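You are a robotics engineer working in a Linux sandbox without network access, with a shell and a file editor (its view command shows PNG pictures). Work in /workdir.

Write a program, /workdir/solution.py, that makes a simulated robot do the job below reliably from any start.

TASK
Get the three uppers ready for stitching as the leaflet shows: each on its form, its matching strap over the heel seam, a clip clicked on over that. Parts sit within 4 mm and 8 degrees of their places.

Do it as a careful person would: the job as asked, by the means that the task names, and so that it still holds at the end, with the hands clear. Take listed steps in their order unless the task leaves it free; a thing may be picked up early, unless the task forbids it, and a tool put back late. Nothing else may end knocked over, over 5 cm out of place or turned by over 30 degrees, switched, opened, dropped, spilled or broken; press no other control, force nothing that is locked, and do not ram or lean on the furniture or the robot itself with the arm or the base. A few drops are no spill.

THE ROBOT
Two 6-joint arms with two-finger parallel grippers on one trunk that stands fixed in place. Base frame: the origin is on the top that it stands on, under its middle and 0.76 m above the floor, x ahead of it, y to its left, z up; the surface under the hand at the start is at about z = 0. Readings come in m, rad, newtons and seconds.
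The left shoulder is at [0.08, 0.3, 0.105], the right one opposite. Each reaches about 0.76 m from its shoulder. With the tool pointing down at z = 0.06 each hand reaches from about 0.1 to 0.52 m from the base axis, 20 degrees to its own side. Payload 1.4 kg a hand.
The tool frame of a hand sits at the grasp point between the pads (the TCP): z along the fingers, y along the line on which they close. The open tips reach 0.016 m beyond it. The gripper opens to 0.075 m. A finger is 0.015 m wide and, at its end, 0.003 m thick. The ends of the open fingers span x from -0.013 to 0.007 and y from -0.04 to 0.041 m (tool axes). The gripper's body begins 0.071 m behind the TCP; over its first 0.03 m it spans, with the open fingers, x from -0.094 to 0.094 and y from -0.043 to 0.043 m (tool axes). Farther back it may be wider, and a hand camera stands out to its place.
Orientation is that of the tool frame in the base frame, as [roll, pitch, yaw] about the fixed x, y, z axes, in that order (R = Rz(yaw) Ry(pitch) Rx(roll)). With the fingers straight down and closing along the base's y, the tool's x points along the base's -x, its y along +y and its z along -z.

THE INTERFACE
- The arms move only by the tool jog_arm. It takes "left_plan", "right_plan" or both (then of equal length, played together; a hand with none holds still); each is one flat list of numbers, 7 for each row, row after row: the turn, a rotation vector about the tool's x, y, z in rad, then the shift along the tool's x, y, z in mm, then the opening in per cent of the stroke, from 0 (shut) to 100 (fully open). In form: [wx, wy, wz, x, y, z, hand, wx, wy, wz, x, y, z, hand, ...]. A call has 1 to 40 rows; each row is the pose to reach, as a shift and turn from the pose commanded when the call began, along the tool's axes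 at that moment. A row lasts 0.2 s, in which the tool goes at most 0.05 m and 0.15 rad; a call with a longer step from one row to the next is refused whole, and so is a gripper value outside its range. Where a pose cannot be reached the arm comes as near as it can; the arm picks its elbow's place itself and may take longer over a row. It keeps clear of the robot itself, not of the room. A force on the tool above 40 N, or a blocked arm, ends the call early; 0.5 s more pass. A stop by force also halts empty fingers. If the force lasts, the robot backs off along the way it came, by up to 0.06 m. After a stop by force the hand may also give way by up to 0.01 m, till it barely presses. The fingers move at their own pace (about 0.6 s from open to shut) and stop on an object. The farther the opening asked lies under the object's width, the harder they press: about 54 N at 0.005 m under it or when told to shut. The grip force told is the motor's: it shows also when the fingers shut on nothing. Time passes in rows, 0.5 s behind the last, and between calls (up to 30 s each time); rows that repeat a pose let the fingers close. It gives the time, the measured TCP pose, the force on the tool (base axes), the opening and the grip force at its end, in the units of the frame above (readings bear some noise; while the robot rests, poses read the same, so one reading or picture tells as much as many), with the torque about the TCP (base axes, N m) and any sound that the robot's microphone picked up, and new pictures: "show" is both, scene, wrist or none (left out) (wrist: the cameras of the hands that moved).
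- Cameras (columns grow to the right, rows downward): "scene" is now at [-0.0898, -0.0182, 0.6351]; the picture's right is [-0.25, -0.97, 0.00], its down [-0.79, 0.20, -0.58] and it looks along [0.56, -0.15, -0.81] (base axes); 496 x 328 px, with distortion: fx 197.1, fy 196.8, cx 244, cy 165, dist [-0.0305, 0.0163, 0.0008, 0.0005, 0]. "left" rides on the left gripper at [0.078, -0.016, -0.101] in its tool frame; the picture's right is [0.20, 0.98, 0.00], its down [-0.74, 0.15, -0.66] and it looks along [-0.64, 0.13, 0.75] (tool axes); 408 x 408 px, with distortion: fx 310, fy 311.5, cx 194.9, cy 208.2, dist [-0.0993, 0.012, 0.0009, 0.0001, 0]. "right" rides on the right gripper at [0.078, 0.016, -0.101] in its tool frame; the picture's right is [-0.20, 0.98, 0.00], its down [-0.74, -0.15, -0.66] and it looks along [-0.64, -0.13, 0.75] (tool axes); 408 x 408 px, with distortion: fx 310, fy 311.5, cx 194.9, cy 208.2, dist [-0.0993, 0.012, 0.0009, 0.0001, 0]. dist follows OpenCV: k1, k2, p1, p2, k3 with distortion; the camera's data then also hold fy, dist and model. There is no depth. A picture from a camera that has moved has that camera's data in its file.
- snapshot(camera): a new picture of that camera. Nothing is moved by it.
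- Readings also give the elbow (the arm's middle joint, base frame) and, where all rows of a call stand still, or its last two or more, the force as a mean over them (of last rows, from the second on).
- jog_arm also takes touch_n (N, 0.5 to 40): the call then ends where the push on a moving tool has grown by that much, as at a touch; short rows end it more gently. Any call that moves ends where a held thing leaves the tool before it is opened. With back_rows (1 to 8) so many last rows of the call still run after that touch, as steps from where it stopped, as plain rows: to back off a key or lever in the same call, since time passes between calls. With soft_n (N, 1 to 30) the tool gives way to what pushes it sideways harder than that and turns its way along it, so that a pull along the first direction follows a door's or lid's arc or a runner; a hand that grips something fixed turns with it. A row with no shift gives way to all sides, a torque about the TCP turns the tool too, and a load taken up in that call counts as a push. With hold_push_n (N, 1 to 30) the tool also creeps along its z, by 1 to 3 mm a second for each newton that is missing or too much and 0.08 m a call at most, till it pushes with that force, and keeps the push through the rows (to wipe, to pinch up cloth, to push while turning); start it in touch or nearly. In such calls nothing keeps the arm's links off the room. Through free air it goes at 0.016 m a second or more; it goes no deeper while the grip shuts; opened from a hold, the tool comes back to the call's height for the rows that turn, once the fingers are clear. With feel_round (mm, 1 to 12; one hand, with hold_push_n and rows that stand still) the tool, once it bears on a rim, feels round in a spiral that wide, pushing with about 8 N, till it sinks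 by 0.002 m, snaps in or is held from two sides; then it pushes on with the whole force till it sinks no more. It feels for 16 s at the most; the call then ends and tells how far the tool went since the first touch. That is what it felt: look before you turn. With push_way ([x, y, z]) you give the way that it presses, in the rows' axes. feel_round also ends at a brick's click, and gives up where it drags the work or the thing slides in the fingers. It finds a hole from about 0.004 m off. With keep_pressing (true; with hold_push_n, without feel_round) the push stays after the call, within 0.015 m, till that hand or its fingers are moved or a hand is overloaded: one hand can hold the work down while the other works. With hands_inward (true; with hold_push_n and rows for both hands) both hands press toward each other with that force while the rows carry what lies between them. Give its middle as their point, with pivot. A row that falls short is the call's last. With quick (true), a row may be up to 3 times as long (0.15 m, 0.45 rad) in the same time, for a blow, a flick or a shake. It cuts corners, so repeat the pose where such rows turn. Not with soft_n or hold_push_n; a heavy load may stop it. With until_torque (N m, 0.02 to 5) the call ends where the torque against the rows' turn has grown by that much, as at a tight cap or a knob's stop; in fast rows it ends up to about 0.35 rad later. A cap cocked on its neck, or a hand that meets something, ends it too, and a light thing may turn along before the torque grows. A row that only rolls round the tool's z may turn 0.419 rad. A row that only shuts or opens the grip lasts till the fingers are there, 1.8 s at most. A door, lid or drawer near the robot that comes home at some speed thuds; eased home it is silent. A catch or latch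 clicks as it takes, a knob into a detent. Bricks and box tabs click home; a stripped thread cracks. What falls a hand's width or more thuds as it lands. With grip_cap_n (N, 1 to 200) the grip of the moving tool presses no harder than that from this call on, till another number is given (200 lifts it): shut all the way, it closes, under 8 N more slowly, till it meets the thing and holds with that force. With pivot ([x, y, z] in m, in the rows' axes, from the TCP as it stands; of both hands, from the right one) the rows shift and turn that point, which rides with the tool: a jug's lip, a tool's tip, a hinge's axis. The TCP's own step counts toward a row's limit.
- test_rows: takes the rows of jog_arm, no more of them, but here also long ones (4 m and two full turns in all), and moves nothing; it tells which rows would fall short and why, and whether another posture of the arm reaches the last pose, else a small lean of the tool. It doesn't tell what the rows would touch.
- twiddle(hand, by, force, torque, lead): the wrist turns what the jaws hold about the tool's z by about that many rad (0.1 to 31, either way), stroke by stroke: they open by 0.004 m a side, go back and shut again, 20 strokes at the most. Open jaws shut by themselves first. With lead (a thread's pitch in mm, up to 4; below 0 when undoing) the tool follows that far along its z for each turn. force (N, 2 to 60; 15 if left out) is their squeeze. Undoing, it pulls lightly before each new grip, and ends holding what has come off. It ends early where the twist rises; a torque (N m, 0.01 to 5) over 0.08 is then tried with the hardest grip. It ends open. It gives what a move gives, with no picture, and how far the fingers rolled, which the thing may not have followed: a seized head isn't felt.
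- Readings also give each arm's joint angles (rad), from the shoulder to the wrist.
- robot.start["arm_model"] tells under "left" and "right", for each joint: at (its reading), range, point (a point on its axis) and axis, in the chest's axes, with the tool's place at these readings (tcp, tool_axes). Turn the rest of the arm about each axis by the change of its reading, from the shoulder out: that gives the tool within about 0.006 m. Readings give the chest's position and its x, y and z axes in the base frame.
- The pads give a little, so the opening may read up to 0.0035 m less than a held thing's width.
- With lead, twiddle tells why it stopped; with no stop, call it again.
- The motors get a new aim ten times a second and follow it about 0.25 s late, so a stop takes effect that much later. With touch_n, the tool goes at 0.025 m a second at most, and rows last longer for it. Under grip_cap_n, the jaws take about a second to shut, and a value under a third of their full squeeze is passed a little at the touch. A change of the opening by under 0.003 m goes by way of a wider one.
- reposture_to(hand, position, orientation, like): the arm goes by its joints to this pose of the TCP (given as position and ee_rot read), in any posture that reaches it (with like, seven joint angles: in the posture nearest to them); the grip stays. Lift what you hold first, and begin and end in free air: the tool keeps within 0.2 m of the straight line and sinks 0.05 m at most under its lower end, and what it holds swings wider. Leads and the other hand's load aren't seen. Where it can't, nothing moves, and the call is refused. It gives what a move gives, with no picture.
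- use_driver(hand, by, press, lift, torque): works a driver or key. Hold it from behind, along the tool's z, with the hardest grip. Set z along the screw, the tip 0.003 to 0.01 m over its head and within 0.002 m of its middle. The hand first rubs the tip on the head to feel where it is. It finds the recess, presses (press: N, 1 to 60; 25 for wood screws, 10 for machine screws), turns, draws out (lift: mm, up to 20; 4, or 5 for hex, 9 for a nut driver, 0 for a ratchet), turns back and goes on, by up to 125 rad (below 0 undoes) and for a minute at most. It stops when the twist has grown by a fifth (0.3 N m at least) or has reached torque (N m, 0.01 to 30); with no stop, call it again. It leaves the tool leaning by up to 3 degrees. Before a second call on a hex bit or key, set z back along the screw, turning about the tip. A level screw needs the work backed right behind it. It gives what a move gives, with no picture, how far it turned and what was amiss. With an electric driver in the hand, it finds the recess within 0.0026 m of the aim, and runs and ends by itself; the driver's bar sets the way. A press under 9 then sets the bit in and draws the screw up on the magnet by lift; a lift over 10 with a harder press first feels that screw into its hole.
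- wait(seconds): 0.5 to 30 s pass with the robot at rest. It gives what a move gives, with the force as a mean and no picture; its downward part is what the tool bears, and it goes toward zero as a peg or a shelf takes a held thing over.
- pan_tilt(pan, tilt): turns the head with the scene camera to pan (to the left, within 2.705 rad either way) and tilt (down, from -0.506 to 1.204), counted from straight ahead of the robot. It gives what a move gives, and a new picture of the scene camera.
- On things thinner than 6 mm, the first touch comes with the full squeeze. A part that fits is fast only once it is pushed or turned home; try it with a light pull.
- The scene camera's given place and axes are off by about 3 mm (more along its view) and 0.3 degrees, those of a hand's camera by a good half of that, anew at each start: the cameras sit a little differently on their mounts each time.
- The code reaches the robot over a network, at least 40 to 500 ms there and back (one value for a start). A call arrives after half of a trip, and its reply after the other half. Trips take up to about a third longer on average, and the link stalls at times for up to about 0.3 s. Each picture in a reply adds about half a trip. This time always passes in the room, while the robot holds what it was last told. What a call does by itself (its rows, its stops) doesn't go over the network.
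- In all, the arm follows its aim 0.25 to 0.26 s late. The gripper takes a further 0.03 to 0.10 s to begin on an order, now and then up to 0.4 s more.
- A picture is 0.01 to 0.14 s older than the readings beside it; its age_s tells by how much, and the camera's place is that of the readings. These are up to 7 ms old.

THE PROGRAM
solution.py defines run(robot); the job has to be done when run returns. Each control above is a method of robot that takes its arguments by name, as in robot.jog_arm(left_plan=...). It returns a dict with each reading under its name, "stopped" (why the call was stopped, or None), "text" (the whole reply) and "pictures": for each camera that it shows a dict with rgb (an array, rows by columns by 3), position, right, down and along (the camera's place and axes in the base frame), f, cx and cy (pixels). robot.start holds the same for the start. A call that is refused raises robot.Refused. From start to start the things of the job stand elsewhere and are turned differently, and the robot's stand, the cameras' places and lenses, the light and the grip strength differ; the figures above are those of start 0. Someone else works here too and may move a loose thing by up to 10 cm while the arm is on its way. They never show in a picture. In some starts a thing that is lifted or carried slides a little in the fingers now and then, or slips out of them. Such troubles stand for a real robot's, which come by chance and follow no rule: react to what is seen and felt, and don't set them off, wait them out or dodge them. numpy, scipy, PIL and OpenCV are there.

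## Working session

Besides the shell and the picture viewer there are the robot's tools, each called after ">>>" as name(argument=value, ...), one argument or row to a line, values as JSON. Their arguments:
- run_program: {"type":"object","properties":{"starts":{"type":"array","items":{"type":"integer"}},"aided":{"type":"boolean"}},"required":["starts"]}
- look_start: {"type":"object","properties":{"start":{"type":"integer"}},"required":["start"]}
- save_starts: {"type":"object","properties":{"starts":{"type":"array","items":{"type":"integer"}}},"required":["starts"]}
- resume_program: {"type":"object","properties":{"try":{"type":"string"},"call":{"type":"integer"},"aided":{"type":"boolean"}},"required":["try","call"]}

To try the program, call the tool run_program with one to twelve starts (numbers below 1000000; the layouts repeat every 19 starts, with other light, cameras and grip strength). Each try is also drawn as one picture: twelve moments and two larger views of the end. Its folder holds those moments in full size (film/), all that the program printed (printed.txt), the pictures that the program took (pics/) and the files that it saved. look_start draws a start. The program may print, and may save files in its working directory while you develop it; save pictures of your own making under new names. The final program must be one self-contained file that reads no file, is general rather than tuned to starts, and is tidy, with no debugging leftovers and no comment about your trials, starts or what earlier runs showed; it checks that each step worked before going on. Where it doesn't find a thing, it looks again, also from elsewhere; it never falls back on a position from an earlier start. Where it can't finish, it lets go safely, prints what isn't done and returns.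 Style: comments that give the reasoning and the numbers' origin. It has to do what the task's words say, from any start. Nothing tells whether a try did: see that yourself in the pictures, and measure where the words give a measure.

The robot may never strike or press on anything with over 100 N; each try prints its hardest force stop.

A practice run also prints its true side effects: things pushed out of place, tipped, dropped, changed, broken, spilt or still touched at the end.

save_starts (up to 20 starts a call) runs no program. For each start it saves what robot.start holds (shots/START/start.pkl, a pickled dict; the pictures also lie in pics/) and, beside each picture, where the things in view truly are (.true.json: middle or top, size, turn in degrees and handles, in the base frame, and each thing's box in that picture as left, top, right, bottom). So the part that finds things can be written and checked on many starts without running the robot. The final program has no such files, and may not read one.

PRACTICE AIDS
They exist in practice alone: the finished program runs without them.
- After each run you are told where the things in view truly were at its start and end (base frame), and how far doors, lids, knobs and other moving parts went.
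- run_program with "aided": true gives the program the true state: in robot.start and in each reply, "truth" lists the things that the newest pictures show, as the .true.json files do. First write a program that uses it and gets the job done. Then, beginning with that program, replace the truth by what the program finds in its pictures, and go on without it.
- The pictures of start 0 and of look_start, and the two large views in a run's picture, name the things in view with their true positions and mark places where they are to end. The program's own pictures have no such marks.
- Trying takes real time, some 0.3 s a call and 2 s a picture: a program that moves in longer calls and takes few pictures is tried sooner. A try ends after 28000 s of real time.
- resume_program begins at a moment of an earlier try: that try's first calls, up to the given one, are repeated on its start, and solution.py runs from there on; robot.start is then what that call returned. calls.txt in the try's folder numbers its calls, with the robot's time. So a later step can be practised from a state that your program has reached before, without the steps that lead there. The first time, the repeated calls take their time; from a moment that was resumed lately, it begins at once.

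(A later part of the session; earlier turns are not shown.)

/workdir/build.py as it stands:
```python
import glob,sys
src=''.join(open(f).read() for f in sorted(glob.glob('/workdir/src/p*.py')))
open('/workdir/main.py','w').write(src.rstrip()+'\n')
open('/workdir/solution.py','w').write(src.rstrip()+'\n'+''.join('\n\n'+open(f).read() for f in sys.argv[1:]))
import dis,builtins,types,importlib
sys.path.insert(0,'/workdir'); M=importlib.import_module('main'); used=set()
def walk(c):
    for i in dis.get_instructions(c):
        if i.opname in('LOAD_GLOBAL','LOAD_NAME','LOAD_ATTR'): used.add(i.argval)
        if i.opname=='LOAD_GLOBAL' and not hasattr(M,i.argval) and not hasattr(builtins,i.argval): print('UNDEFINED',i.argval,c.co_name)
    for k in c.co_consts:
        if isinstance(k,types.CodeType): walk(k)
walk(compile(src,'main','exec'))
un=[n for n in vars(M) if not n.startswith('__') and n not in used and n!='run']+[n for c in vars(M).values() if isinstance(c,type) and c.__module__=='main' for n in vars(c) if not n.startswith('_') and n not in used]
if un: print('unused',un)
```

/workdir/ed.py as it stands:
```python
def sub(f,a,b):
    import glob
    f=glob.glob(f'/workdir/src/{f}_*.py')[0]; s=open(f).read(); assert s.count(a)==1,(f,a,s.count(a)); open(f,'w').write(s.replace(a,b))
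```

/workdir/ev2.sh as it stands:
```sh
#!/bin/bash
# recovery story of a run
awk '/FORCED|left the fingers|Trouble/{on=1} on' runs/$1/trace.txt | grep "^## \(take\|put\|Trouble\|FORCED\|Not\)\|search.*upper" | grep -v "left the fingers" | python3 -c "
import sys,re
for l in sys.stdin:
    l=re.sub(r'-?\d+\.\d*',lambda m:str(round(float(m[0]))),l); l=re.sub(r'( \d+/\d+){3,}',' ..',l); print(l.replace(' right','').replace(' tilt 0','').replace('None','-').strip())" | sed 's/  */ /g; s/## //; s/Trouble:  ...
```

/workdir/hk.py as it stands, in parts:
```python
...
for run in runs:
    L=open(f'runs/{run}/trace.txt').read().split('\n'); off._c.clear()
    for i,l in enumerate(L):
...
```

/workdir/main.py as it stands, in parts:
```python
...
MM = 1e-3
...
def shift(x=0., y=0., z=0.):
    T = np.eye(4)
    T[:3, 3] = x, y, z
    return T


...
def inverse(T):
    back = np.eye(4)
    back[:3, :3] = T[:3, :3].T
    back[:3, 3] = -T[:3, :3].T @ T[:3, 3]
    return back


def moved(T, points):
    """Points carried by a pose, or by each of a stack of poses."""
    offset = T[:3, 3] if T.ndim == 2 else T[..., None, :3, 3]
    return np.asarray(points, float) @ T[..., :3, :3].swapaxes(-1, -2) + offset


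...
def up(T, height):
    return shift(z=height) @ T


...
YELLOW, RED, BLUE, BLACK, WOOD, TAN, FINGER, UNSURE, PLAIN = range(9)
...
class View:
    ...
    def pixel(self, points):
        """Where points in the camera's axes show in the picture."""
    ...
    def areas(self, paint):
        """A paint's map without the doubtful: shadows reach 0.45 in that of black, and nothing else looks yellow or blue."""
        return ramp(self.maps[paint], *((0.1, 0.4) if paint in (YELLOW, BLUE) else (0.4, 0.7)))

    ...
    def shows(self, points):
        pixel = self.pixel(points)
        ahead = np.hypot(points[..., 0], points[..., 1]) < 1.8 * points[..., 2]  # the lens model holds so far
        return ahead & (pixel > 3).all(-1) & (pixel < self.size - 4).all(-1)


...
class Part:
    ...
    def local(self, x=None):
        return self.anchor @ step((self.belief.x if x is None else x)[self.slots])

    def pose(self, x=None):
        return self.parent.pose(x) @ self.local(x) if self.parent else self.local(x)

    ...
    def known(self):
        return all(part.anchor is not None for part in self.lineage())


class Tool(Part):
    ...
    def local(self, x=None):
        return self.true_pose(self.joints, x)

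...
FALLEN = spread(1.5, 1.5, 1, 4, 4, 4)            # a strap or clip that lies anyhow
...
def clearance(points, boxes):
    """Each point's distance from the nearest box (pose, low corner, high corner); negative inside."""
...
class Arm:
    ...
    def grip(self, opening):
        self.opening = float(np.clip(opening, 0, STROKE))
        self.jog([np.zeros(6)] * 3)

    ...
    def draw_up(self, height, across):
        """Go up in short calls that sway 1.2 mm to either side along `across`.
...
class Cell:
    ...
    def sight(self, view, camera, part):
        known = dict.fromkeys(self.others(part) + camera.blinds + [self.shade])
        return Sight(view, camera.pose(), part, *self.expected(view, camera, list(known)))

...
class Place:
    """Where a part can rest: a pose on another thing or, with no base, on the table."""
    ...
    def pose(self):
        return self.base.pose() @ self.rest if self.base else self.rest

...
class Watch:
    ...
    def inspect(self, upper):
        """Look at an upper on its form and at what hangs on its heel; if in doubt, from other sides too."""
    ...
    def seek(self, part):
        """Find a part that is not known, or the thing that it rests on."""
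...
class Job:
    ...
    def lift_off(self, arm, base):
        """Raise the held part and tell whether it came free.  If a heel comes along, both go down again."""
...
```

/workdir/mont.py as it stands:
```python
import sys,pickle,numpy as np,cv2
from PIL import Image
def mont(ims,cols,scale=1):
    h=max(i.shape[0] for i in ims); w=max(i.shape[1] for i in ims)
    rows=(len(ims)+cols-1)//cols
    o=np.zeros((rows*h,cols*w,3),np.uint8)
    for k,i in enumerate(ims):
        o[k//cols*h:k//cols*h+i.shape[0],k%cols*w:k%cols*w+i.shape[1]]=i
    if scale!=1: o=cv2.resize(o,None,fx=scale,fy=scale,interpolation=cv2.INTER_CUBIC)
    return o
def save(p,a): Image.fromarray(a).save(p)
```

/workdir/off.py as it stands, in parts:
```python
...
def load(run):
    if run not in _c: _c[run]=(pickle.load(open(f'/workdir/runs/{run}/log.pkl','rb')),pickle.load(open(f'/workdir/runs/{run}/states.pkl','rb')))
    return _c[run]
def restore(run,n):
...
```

View /workdir/runs/027_start61/film.png

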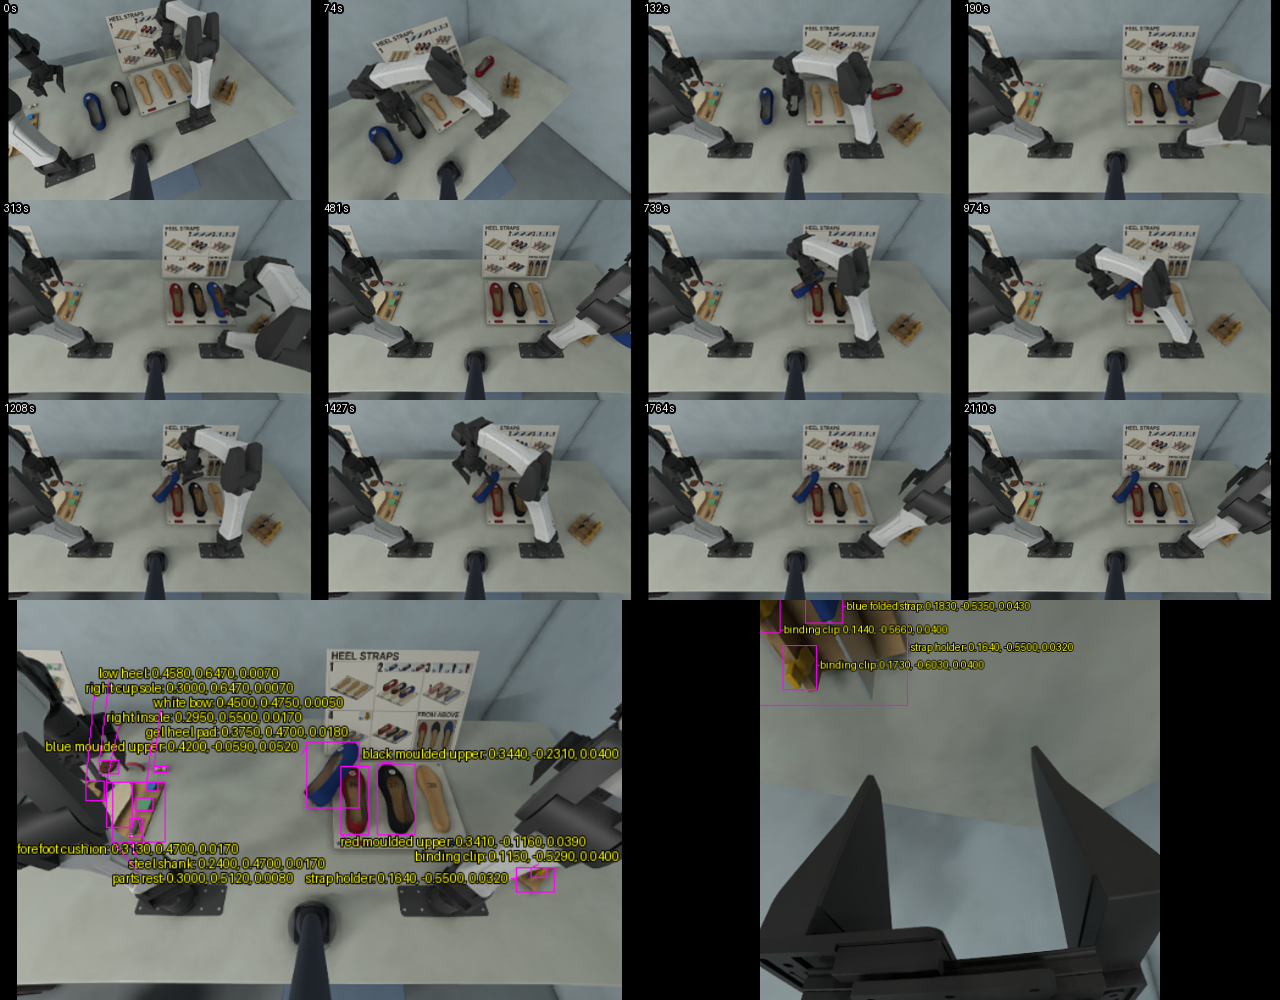

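```bash
cd /workdir; grep "^## \|search" runs/027_start60/trace.txt | sed -n '10,26p' | sed 's/  */ /g' | cut -c1-150; grep -n "## hold black strap" -B1 runs/027_start60/trace.txt | sed 's/  */ /g' | cut -c1-100 | sed -n '3,14p'
```

```text
## hold black upper [-0.7 0.5 0.2 0.7 0.6 -0.1]
## put black upper on board [ 293.5 -227.6 12. 0.1 0.2 -89.7] tilt 0
## hold black upper [-0.9 0.5 0.2 0.7 0.7 -0.1]
## hold black upper [-0.9 0.5 0.3 0.7 0.6 -0. ]
## let go black upper off [ 0.2 0.7 1.4 0.2 -0. 0. ]
## inspect black upper [-0. 1.6 0. 0. 0. -0.2]
## take blue upper right h8 from None [234.8 161.8 -0. -0. 0. -95.7]
## hold blue upper [-0.7 1.1 0.8 0.3 0.8 -0.4]
## put blue upper on board [ 297.4 -342.7 11.6 0.1 0.2 -89.9] tilt 0
## hold blue upper [-0.8 1.1 0.5 0.1 0.6 -0.3]
## hold blue upper [-0.9 1.2 0.6 0.2 0.4 -0.2]
## let go blue upper off [-0.6 0.6 2.5 0.2 0. 0. ]
## inspect blue upper [ 0.3 0.9 0. 0. 0. -0.4]
## take red upper right h8 from None [ 327.4 -590.1 -0. 0. 0. -167. ]
 search30 c90 red upper True 18s 75/200 62/201 35/165 90/229 67/204 85/248 264/266 264/266 84/230 11/317 None [ 347.8 -640.5 3.1 1.4 0.2 -167.1] sig 6
## Trouble: the red upper has moved.
## take red upper right h8 from None [ 347.8 -640.5 3.1 1.4 0.2 -167.1]
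--
333- fit77 c270 black strap:77/77 board:0/0 cam [-0. 0. -0. 0. 0. -0.]
334:## hold black strap [ 0.1 3.2 1.8 -2. -0.1 0. ]
--
405- fit85 c338 black strap:66/93 board:0/0 cam [ 0. -0. 0. -0. 0. 0.]
406:## hold black strap [ 0.3 8.1 -1.4 -3.7 -4.9 0.9]
--
473- fit93 c402 black strap:79/95 board:0/0 cam [ 0. -0. 0. -0. -0. 0.]
474:## hold black strap [ 0.2 6.1 -0.7 -2.5 -3.6 1.6]
--
544- fit101 c469 black strap:91/91 board:0/0 cam [ 0. -0. 0. -0. -0. -0.]
545:## hold black strap [ 0. 3.2 0.4 -0.2 -2.2 2.4]
```

```bash
cd /workdir; cat > e1.py <<'E'
from ed import sub
sub('p5','''    def draw_up(self, height, across):
        """Go up in short calls that sway 1.2 mm to either side along `across`.
''','''    def draw_up(self, height, axes):
        """Go along the z of these axes in short calls that sway 1.2 mm to either side along their y.
''')
sub('p5','''            goal = up(shift(*across * 1.2 * MM * (-1) ** k) @ start, 3 * MM * k)
''','''            goal = shift(*axes[:3, :3] @ [0, 1.2 * MM * (-1) ** k, 3 * MM * k]) @ start
''')
sub('p7','''def berths(cell, part):''','''def place_of(cell, part):
    """Where a part rests now.  A fallen strap or clip may have caught on an upper, with the wall between its legs."""
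    between = [(part.pose(), MM * np.array([-10, -4, -20]), MM * np.array([10, 4, 0]))]
    for upper in cell.uppers.values():
        if part.sigma is FALLEN and upper.known() and clearance(moved(upper.pose(), upper.mesh.points), between).min() < 0:
            return Place(upper, inverse(upper.pose()) @ part.pose(), FALLEN)
    return Place(part.parent, part.local(), part.sigma)


def berths(cell, part):''')
sub('p9','''        origin = Place(part.parent, part.local(), part.sigma)
''','')
sub('p9','''        before = arm.tool.pose()
        arm.grip(0)''','''        before, origin = arm.tool.pose(), place_of(cell, part)
        arm.grip(0)''')
sub('p9','''            if fallen and arm.width > MM:  # any''','''            if fallen and not origin.base and arm.width > MM:  # any''')
sub('p9','''self.lift_off(arm, origin.base)''','self.lift_off(arm, origin)')
sub('p9','''self.lift_off(arm, place.base)''','self.lift_off(arm, place)')
sub('p9','''    def lift_off(self, arm, base):
        """Raise the held part and tell whether it came free.  If a heel comes along, both go down again."""
        start, height = arm.tool.pose(), arm.held.kind.approach[0][0]
''','''    def lift_off(self, arm, place):
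        """Raise the held part and tell whether it came free.  If an upper comes along, both go down again."""
        start, height, base = arm.tool.pose(), arm.held.kind.approach[0][0], place.base
''')
sub('p9','arm.draw_up(0.027, base.pose()[:3, 1])','arm.draw_up(0.027, place.pose())')
sub('p9','''            if place in places:
                check()
            elif aim in places:
                self.futile''','''            if place in places:
                check()
            elif aim and aim.base is not place.base:
                self.futile''')
sub('p9','but not so that it could go to its place','but not so that it could go where it was meant to')
sub('p9','''        elif not part.known():
            self.watch.seek(part)
''','''        elif not part.known():
            if self.watch.sweeps[part]:  # it may be hidden by an upper that is not where it is believed
                self.watch.inspect_all()
            self.watch.seek(part)
''')
sub('p9','''        for upper in self.cell.uppers.values():
            self.watch.inspect(upper)
        self.reviewed = True''','''        self.watch.inspect_all()
        self.reviewed = True''')
sub('p8','''    def survey_holder(self, wanted):''','''    def inspect_all(self):
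        for upper in self.cell.uppers.values():
            if upper.parent is self.cell.board:
                self.inspect(upper)

    def survey_holder(self, wanted):''')
E
python3 e1.py; python3 build.py dbg.py drop.py; ./ev2.sh 027_start69 | head -12; ./ev2.sh 027_start70 | head -12; ./ev2.sh 027_start60 | tail -8
```

```text
unused ['poses', 'shifts']
! blue upper is not where it was.
search27 c89 blue upper True 4s .. - [300 199 0 0 0 -60] sig 0
take blue upper h22 from - [300 199 0 0 0 -60]
put blue upper on board [353 -347 12 0 0 -90]
take red upper h-8s-22 from - [535 -552 0 0 0 -172]
put red upper on board [346 -117 12 0 0 -90]
take red strap A10 from holder [170 -582 63 0 0 -95]
put red strap on blue upper [231 -345 70 0 0 -90]
take red strap B10 from blue upper [230 -345 70 0 0 -90]
put red strap on red upper [232 -115 67 0 0 -90]
take black strap A10 from holder [179 -486 64 0 0 -95]
put black strap on black upper [231 -230 68 0 0 -90]
search33 c118 red upper True 3s 21/24 21/24 - [352 -119 0 0 0 -89] sig 0
search36 c120 red upper True 16s .. board [341 -115 12 0 0 -90] sig 0
search39 c122 red upper True 19s .. board [342 -115 12 0 0 -90] sig 0
take red strap A10 from holder [154 -584 63 0 0 -97]
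put red strap on black upper [229 -230 68 0 0 -90]
FORCED drop red strap row 8
take red strap E180 from - [322 -431 5 51 90 82]
put red strap on - [296 -530 6 52 89 92]
take red strap V70 from - [297 -532 4 54 94 89]
put red strap on holder [156 -583 63 0 0 83]
take red strap B10 from holder [156 -582 63 0 0 83]
put red strap on red upper [227 -116 67 0 0 -90]
put clip on red upper [177 -107 69 0 0 90]
take clip A0 from holder [153 -518 40 0 -1 -92]
put clip on black upper [179 -221 70 0 0 90]
take clip A10 from holder [151 -563 40 0 -1 -91]
put clip on blue upper [178 -336 71 0 0 -90]
FORCED drop clip row 5
take clip W-5 from - [200 -497 62 24 -27 -88]
put clip on blue upper [178 -336 71 0 0 -90]
```

>>> run_program(
  starts=[62,63,64,65,71],
)

```text
start 62: the program ran to its end; ended at 1911 s after 924 calls; force stops 0; side effects: none; picture: runs/028_start62/film.png
truly, at the start (base frame, m): red moulded upper middle [0.403, -0.593, 0.027], turned -163.0 degrees; red folded strap middle [0.159, -0.568, 0.043], turned -118.0 degrees; black moulded upper middle [0.303, 0.012, 0.028], turned -91.0 degrees; black folded strap middle [0.202, -0.485, 0.043], turned -118.0 degrees; blue moulded upper middle [0.346, 0.17, 0.029], turned -77.0 degrees; blue folded strap middle [0.18, -0.527, 0.043], turned -118.0 degrees; binding clip middle [0.158, -0.462, 0.04], turned -118.0 degrees; binding clip middle [0.136, -0.504, 0.04], turned -118.0 degrees; binding clip middle [0.114, -0.545, 0.04], turned -118.0 degrees; gel heel pad middle [0.375, 0.47, 0.018], turned -90.0 degrees; leaflet middle [0.595, -0.201, 0.135], turned -89.0 degrees; forefoot cushion middle [0.313, 0.47, 0.017], turned -90.0 degrees; white bow middle [0.45, 0.475, 0.005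], turned -82.0 degrees; parts rest middle [0.3, 0.512, 0.008], turned -90.0 degrees; right insole middle [0.295, 0.55, 0.017], turned -90.0 degrees; strap holder middle [0.158, -0.515, 0.032], turned -118.0 degrees
truly, at the end (base frame, m): red moulded upper middle [0.341, -0.115, 0.039], turned -89.0 degrees; black moulded upper middle [0.343, -0.229, 0.04], turned -90.0 degrees; black folded strap middle [0.225, -0.227, 0.047], turned -90.0 degrees; blue moulded upper middle [0.348, -0.344, 0.041], turned -90.0 degrees; blue folded strap middle [0.227, -0.342, 0.049], turned -92.0 degrees; binding clip middle [0.226, -0.116, 0.068], turned 91.0 degrees; binding clip middle [0.226, -0.228, 0.07], turned 90.0 degrees; binding clip middle [0.227, -0.344, 0.072], turned -92.0 degrees; forefoot cushion middle [0.313, 0.47, 0.017], turned -90.0 degrees; steel shank middle [0.24, 0.47, 0.017], turned -90.0 degrees; gel heel pad middle [0.375, 0.47, 0.018], turned -90.0 degrees; parts rest middle [0.3, 0.512, 0.008], turned -90.0 degrees; right insole middle [0.295, 0.55, 0.017], turned -90.0 degrees; strap holder middle [0.157, -0.515, 0.032], turned -118.0 degrees; white bow middle [0.45, 0.475, 0.005], turned -82.0 degrees; right cup sole middle [0.3, 0.647, 0.007], turned -88.0 degrees
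red strap did not go home. | red strap did not go home. | black strap has left the fingers. | clip has left the fingers. | Not done GIVEN UP the blue upper on its form | Not done: the last look at all three.

start 63: the program ran to its end; ended at 2574 s after 921 calls; force stops 0; side effects: none; picture: runs/028_start63/film.png
truly, at the start (base frame, m): red moulded upper middle [0.477, -0.633, 0.027], turned -174.0 degrees; red folded strap middle [0.309, -0.676, 0.043], turned -82.0 degrees; black moulded upper middle [0.349, -0.042, 0.028], turned -90.0 degrees; black folded strap middle [0.295, -0.583, 0.043], turned -82.0 degrees; blue moulded upper middle [0.223, 0.15, 0.029], turned -129.0 degrees; blue folded strap middle [0.302, -0.629, 0.043], turned -82.0 degrees; binding clip middle [0.246, -0.59, 0.04], turned -82.0 degrees; binding clip middle [0.253, -0.636, 0.04], turned -82.0 degrees; binding clip middle [0.259, -0.683, 0.04], turned -82.0 degrees; gel heel pad middle [0.375, 0.42, 0.018], turned -90.0 degrees; white bow middle [0.45, 0.425, 0.005], turned -82.0 degrees; forefoot cushion middle [0.313, 0.42, 0.017], turned -90.0 degrees; leaflet middle [0.606, -0.266, 0.135], turned -90.0 degrees; parts rest middle [0.3, 0.462, 0.008], turned -90.0 degrees; right insole middle [0.295, 0.5, 0.017], turned -90.0 degrees; right cup sole middle [0.3, 0.597, 0.007], turned -88.0 degrees
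truly, at the end (base frame, m): red moulded upper middle [0.34, -0.165, 0.039], turned -89.0 degrees; red folded strap middle [0.226, -0.168, 0.046], turned -91.0 degrees; black moulded upper middle [0.344, -0.28, 0.04], turned -90.0 degrees; black folded strap middle [0.282, -0.397, 0.034], turned -73.0 degrees; blue moulded upper middle [0.347, -0.395, 0.041], turned -90.0 degrees; blue folded strap middle [0.302, -0.629, 0.043], turned -82.0 degrees; binding clip middle [0.246, -0.59, 0.04], turned -82.0 degrees; binding clip middle [0.253, -0.636, 0.04], turned -82.0 degrees; binding clip middle [0.259, -0.683, 0.04], turned -82.0 degrees; forefoot cushion middle [0.313, 0.42, 0.017], turned -90.0 degrees; parts rest middle [0.3, 0.462, 0.008], turned -90.0 degrees; gel heel pad middle [0.375, 0.42, 0.018], turned -90.0 degrees; strap holder middle [0.277, -0.633, 0.032], turned -82.0 degrees; white bow middle [0.45, 0.425, 0.005], turned -82.0 degrees; leaflet middle [0.606, -0.266, 0.135], turned -90.0 degrees
black strap is nowhere to be seen. | black strap is nowhere to be seen. | black strap is nowhere to be seen. | black strap is nowhere to be seen. | Not done GIVEN UP the black strap over its seam | Not done: the blue strap over its seam; a clip on the red upper; a cli

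start 64: the program ran to its end; ended at 731 s after 420 calls; force stops 0; side effects: none; picture: runs/028_start64/film.png
truly, at the start (base frame, m): red moulded upper middle [0.406, -0.543, 0.027], turned -180.0 degrees; red folded strap middle [0.202, -0.599, 0.043], turned -87.0 degrees; black moulded upper middle [0.197, -0.019, 0.028], turned 88.0 degrees; black folded strap middle [0.196, -0.506, 0.043], turned -87.0 degrees; blue moulded upper middle [0.201, 0.194, 0.029], turned 1.0 degrees; blue folded strap middle [0.199, -0.552, 0.043], turned -87.0 degrees; binding clip middle [0.147, -0.509, 0.04], turned -87.0 degrees; binding clip middle [0.149, -0.555, 0.04], turned -87.0 degrees; binding clip middle [0.152, -0.602, 0.04], turned -87.0 degrees; leaflet middle [0.598, -0.267, 0.135], turned -87.0 degrees; gel heel pad middle [0.375, 0.47, 0.018], turned -90.0 degrees; white bow middle [0.45, 0.475, 0.005], turned -82.0 degrees; parts rest middle [0.3, 0.512, 0.008], turned -90.0 degrees; strap holder middle [0.174, -0.554, 0.032], turned -87.0 degrees
truly, at the end (base frame, m): red moulded upper middle [0.341, -0.116, 0.039], turned -90.0 degrees; red folded strap middle [0.226, -0.118, 0.046], turned -90.0 degrees; black moulded upper middle [0.343, -0.229, 0.04], turned -89.0 degrees; black folded strap middle [0.226, -0.23, 0.047], turned -89.0 degrees; blue moulded upper middle [0.348, -0.345, 0.041], turned -90.0 degrees; blue folded strap middle [0.227, -0.342, 0.049], turned -92.0 degrees; binding clip middle [0.226, -0.116, 0.068], turned 90.0 degrees; binding clip middle [0.226, -0.231, 0.07], turned 91.0 degrees; binding clip middle [0.227, -0.344, 0.072], turned -92.0 degrees; parts rest middle [0.3, 0.512, 0.008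], turned -90.0 degrees; strap holder middle [0.174, -0.554, 0.032], turned -87.0 degrees; white bow middle [0.45, 0.475, 0.005], turned -82.0 degrees; leaflet middle [0.598, -0.267, 0.135], turned -87.0 degrees
All three uppers are ready for stitching.

start 65: the program ran to its end; ended at 4129 s after 974 calls; force stops 0; side effects: none; picture: runs/028_start65/film.png
truly, at the start (base frame, m): red moulded upper middle [0.422, -0.599, 0.027], turned 172.0 degrees; black moulded upper middle [0.297, -0.03, 0.028], turned -87.0 degrees; black folded strap middle [0.212, -0.542, 0.043], turned -58.0 degrees; blue moulded upper middle [0.269, 0.156, 0.029], turned -44.0 degrees; binding clip middle [0.17, -0.568, 0.04], turned -58.0 degrees; binding clip middle [0.195, -0.608, 0.04], turned -58.0 degrees; binding clip middle [0.219, -0.648, 0.04], turned -58.0 degrees; gel heel pad middle [0.375, 0.42, 0.018], turned -90.0 degrees; white bow middle [0.45, 0.425, 0.005], turned -82.0 degrees; forefoot cushion middle [0.313, 0.42, 0.017], turned -90.0 degrees; leaflet middle [0.598, -0.236, 0.135], turned -91.0 degrees; parts rest middle [0.3, 0.462, 0.008], turned -90.0 degrees; right insole middle [0.295, 0.5, 0.017], turned -90.0 degrees; strap holder middle [0.216, -0.595, 0.032], turned -58.0 degrees
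truly, at the end (base frame, m): red moulded upper middle [0.379, -0.206, 0.052], turned -105.0 degrees; red folded strap middle [0.262, -0.622, 0.043], turned -58.0 degrees; black moulded upper middle [0.344, -0.281, 0.04], turned -90.0 degrees; black folded strap middle [0.212, -0.542, 0.043], turned -58.0 degrees; blue moulded upper middle [0.348, -0.395, 0.041], turned -90.0 degrees; blue folded strap middle [0.237, -0.582, 0.043], turned -58.0 degrees; binding clip middle [0.17, -0.568, 0.04], turned -58.0 degrees; binding clip middle [0.195, -0.608, 0.04], turned -58.0 degrees; binding clip middle [0.219, -0.648, 0.04], turned -58.0 degrees; forefoot cushion middle [0.313, 0.42, 0.017], turned -90.0 degrees; parts rest middle [0.3, 0.462, 0.008], turned -90.0 degrees; strap holder middle [0.216, -0.595, 0.032], turned -58.0 degrees; gel heel pad middle [0.375, 0.42, 0.018], turned -90.0 degrees; white bow middle [0.45, 0.425, 0.005], turned -82.0 degrees
red upper is nowhere to be seen. | red upper is nowhere to be seen. | red upper is nowhere to be seen. | red upper is nowhere to be seen. | Not done GIVEN UP the red upper on its form | Not done: the red strap over its seam; the black strap over its seam;

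start 71: the program ran to its end; ended at 2257 s after 862 calls; force stops 0; side effects: none; picture: runs/028_start71/film.png
truly, at the start (base frame, m): red moulded upper middle [0.466, -0.611, 0.027], turned -147.0 degrees; red folded strap middle [0.186, -0.662, 0.043], turned -127.0 degrees; black moulded upper middle [0.199, -0.025, 0.028], turned -74.0 degrees; black folded strap middle [0.243, -0.586, 0.043], turned -127.0 degrees; blue moulded upper middle [0.133, 0.143, 0.029], turned 109.0 degrees; blue folded strap middle [0.214, -0.624, 0.043], turned -127.0 degrees; binding clip middle [0.202, -0.556, 0.04], turned -127.0 degrees; binding clip middle [0.174, -0.594, 0.04], turned -127.0 degrees; binding clip middle [0.146, -0.632, 0.04], turned -127.0 degrees; leaflet middle [0.551, -0.243, 0.135], turned -92.0 degrees; white bow middle [0.4, 0.425, 0.005], turned -82.0 degrees; gel heel pad middle [0.325, 0.42, 0.018], turned -90.0 degrees; forefoot cushion middle [0.263, 0.42, 0.017], turned -90.0 degrees; parts rest middle [0.25, 0.462, 0.008], turned -90.0 degrees; right insole middle [0.245, 0.5, 0.017], turned -90.0 degrees; strap holder middle [0.194, -0.609, 0.032], turned -127.0 degrees
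truly, at the end (base frame, m): red moulded upper middle [0.29, -0.165, 0.039], turned -89.0 degrees; red folded strap middle [0.175, -0.167, 0.046], turned -90.0 degrees; black moulded upper middle [0.293, -0.28, 0.04], turned -90.0 degrees; black folded strap middle [0.176, -0.278, 0.047], turned -92.0 degrees; blue moulded upper middle [0.297, -0.395, 0.041], turned -90.0 degrees; blue folded strap middle [0.176, -0.394, 0.049], turned -93.0 degrees; binding clip middle [0.176, -0.166, 0.068], turned 89.0 degrees; binding clip middle [0.176, -0.28, 0.07], turned 90.0 degrees; binding clip middle [0.473, -0.509, 0.007], turned -101.0 degrees; gel heel pad middle [0.325, 0.42, 0.018], turned -90.0 degrees; right insole middle [0.245, 0.5, 0.017], turned -90.0 degrees; forefoot cushion middle [0.263, 0.42, 0.017], turned -90.0 degrees; parts rest middle [0.25, 0.462, 0.008], turned -90.0 degrees; strap holder middle [0.194, -0.608, 0.032], turned -126.0 degrees; white bow middle [0.4, 0.425, 0.005], turned -82.0 degrees; steel shank middle [0.19, 0.42, 0.017], turned -90.0 degrees
Trouble: no grip gets the clip from where it is to its place. | Trouble: no grip gets the clip from where it is to its place. | Trouble: no grip gets the clip from where it is to its place. | Trouble: no grip gets the clip from where it is to its place. | Not done GIVEN UP a clip on the blue upper | Not done: the last look at all three.
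```

```bash
cd /workdir; echo 62; ./ev2.sh 028_start62 | head -40; echo 63;  ./ev2.sh 028_start63 | tail -8; echo 65; ./ev2.sh 028_start65 | head -12; echo 71;  ./ev2.sh 028_start71 | tail -7
```

```text
62
FORCED drop red upper row 18
search31 c108 red upper True 3s 22/25 20/23 - [354 -119 0 0 0 -90] sig 0
search34 c110 red upper True 14s .. board [340 -117 12 0 0 -90] sig 0
search37 c112 red upper True 12s .. board [340 -117 12 0 0 -90] sig 0
take red strap A15 from holder [156 -574 63 0 0 -117]
put red strap on blue upper [224 -345 70 0 0 -90]
FORCED drop red strap row 11
Trouble: no grip gets the red strap .
take blue upper h8 from board [346 -347 12 0 0 -90]
put blue upper on - [352 -531 0 0 0 -60]
take red strap W30r17s-23 from - [156 -352 23 -59 37 -81]
! fingers met something 5 mm before the red strap.
take red strap W45r-17s-12 from - [155 -352 23 -56 42 -71]
! fingers closed to 0 mm on the red strap.
take red strap W75r-17s-23low from - [156 -352 12 -67 48 -74]
! red strap has moved.
take red strap W45r17s-23 from - [156 -351 16 -72 45 -77]
! fingers met something 17 mm before the red strap.
take red strap W60r-17s0 from - [155 -349 16 -49 53 -53]
! fingers closed to 1 mm on the red strap.
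take red strap W60r-0s-23 from - [155 -350 16 -72 22 -35]
put red strap on holder [155 -569 64 0 0 -118]
! red strap did not go home.
put red strap on holder [155 -569 64 0 0 -118]
! red strap did not go home.
put red strap on - [111 -648 4 -72 -72 68]
take blue upper h8 from - [352 -531 0 0 0 -60]
put blue upper on board [345 -346 12 0 0 -90]
take red strap W70 from - [114 -649 5 -68 -76 63]
put red strap on red upper [225 -113 67 0 0 -90]
take black strap A10 from holder [199 -486 64 0 0 -118]
put black strap on black upper [224 -228 68 0 0 -91]
FORCED drop black strap row 5
take black strap E-0 from - [304 -382 17 -66 77 -66]
put black strap on - [352 -529 4 -84 48 -46]
take black strap W70 from - [352 -530 4 -84 48 -46]
put black strap on holder [156 -570 64 0 0 -118] tilt -25
take black strap A10 from holder [155 -568 64 0 0 -118]
put black strap on black upper [224 -228 68 0 0 -91]
take blue strap A10 from holder [177 -527 64 0 0 -118]
63
take red strap W60 from - [113 -518 6 -63 -76 61]
put red strap on red upper [226 -164 67 0 0 -90]
take black strap A10 from holder [296 -582 64 0 0 -82]
put black strap on black upper [226 -279 68 0 0 -90]
FORCED drop black strap row 10
      6 ! black strap is nowhere to be seen.
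Not done GIVEN UP the black strap over its seam
Not done: the blue strap over its seam; a clip on the red upper; a clip on the black upper; a clip on the blue upper; the last look at all three.
65
FORCED drop blue upper row 24
search24 c67 blue upper True 4s .. - [360 -405 0 0 0 -89] sig 0
search27 c69 blue upper True 17s .. board [347 -398 12 0 0 -90] sig 0
search30 c71 blue upper True 16s .. board [347 -398 12 0 0 -90] sig 0
take red upper h8 from - [424 -600 0 0 0 174]
put red upper on board [340 -167 12 0 0 -90]
FORCED drop red upper row 20
search35 c89 red upper False 3s
search36 c91 red upper False 3s
search37 c94 red upper False 2s
search38 c97 red upper False 0s
search41 c101 red upper True 12s .. - [379 -227 32 -24 -25 -94] sig 6
71
take clip A10 from holder [150 -632 39 0 -2 -127]
put clip on blue upper [179 -393 72 0 0 -90]
FORCED drop clip row 10
! clip is nowhere to be seen.
      6 Trouble: no grip gets the clip .
Not done GIVEN UP a clip on the blue upper
Not done: the last look at all three.
```

```bash
cd /workdir; awk '/FORCED drop black strap/{on=1} on' runs/028_start63/trace.txt | grep -v "^c[0-9]" | head -24 | cut -c1-60 | tr '\n' ';'; cat > t.py <<'E'
from off import *
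import sys
run='028_start63'; (start,log),states=load(run)
L=[l for l in open(f'runs/{run}/trace.txt')]; k=max(i for i,l in enumerate(L) if 'FORCED drop black strap' in l)
ns=[int(l.split()[0][3:]) for l in L[k:] if l.startswith('  fit')][:60]
P=np.array([.284,-.399,.034]); out=[]
for n in ns:
    cell,view,cam,subs=restore(run,n); q=moved(inverse(cam.pose()),P)
    if view.shows(q) and q[2]<0.3:
        u=view.pixel(q).astype(int); h=45
        if (u<h).any() or (u>408-h).any(): continue
        p=cell.straps[BLACK]; s=cell.sight(view,cam,p); c=lambda a:cv2.resize(a[u[1]-h:u[1]+h,u[0]-h:u[0]+h][::-1,::-1],(200,200),interpolation=cv2.INTER_CUBIC)
        a=c((255*(view.rgb/255)**.7).astype(np.uint8)); cv2.putText(a,str(n),(3,15),0,.5,(255,255,0),1)
        out.append(np.vstack([a,c(np.dstack([view.areas(TAN)*255,view.areas(BLACK)*255,s.explained*120]).astype(np.uint8))]))
    if len(out)==7: break
Image.fromarray(np.hstack(out)).save('v/a.png')
E
python3 t.py
```

```text
## FORCED drop black strap row 10;## Trouble: the black strap has left the fingers.;  fit96 c397 board:91/93 fingers:108/111 cam [ 0.1  0.1 -0.2;  fit97 c399 board:93/135 fingers:90/91 cam [ 0.1  0.1  0.3 ;  fit98 c401 board:64/82 fingers:91/95 cam [ 0.   0.2  0.3 -;  fit99 c403 board:64/64 fingers:99/113 cam [ 0.1 -0.1  0.  ;  fit100 c405 board:49/52 fingers:117/123 cam [ 0.3  0.5 -0.;  fit101 c408 board:109/138 fingers:80/82 cam [ 0.2  0.1  0.;  fit102 c410 board:61/68 fingers:80/83 cam [ 0.2  0.2  0.2 ;  fit103 c412 board:64/64 fingers:64/72 cam [ 0.1 -0.1 -0.  ;  fit104 c414 board:62/63 fingers:140/155 cam [-0.4 -0.3  0.;  fit105 c417 board:114/116 fingers:87/91 cam [-0.1  0.1  0.;  fit106 c419 board:81/81 fingers:135/136 cam [ 0.2  0.1 -0.;  fit107 c421 board:39/66 fingers:75/78 cam [-0.1 -0.  -0.2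 ;  fit108 c423 board:18/20 fingers:63/76 cam [ 0.1  0.1  0.1 ;  fit109 c425 board:22/23 fingers:118/130 cam [ 0.1 -0.1  0.;  fit110 c427 board:39/41 fingers:134/138 cam [ 0.1 -0.1 -0.;  fit111 c429 board:37/39 fingers:147/153 cam [ 0.   0.2 -0.;  fit112 c431 board:2/2 fingers:124/130 cam [-0.  0. -0. -0.;  fit113 c433 board:0/0 fingers:167/170 cam [-0. -0. -0. -0.;  fit114 c435 board:0/0 fingers:169/169 cam [-0. -0. -0. -0.;  fit115 c437 board:0/0 fingers:163/164 cam [-0. -0. -0.  0.;  fit116 c439 board:0/0 fingers:139/143 cam [ 0. -0. -0.  0.;  fit117 c442 board:0/0 fingers:163/165 cam [ 0. -0. -0. -0.;
```

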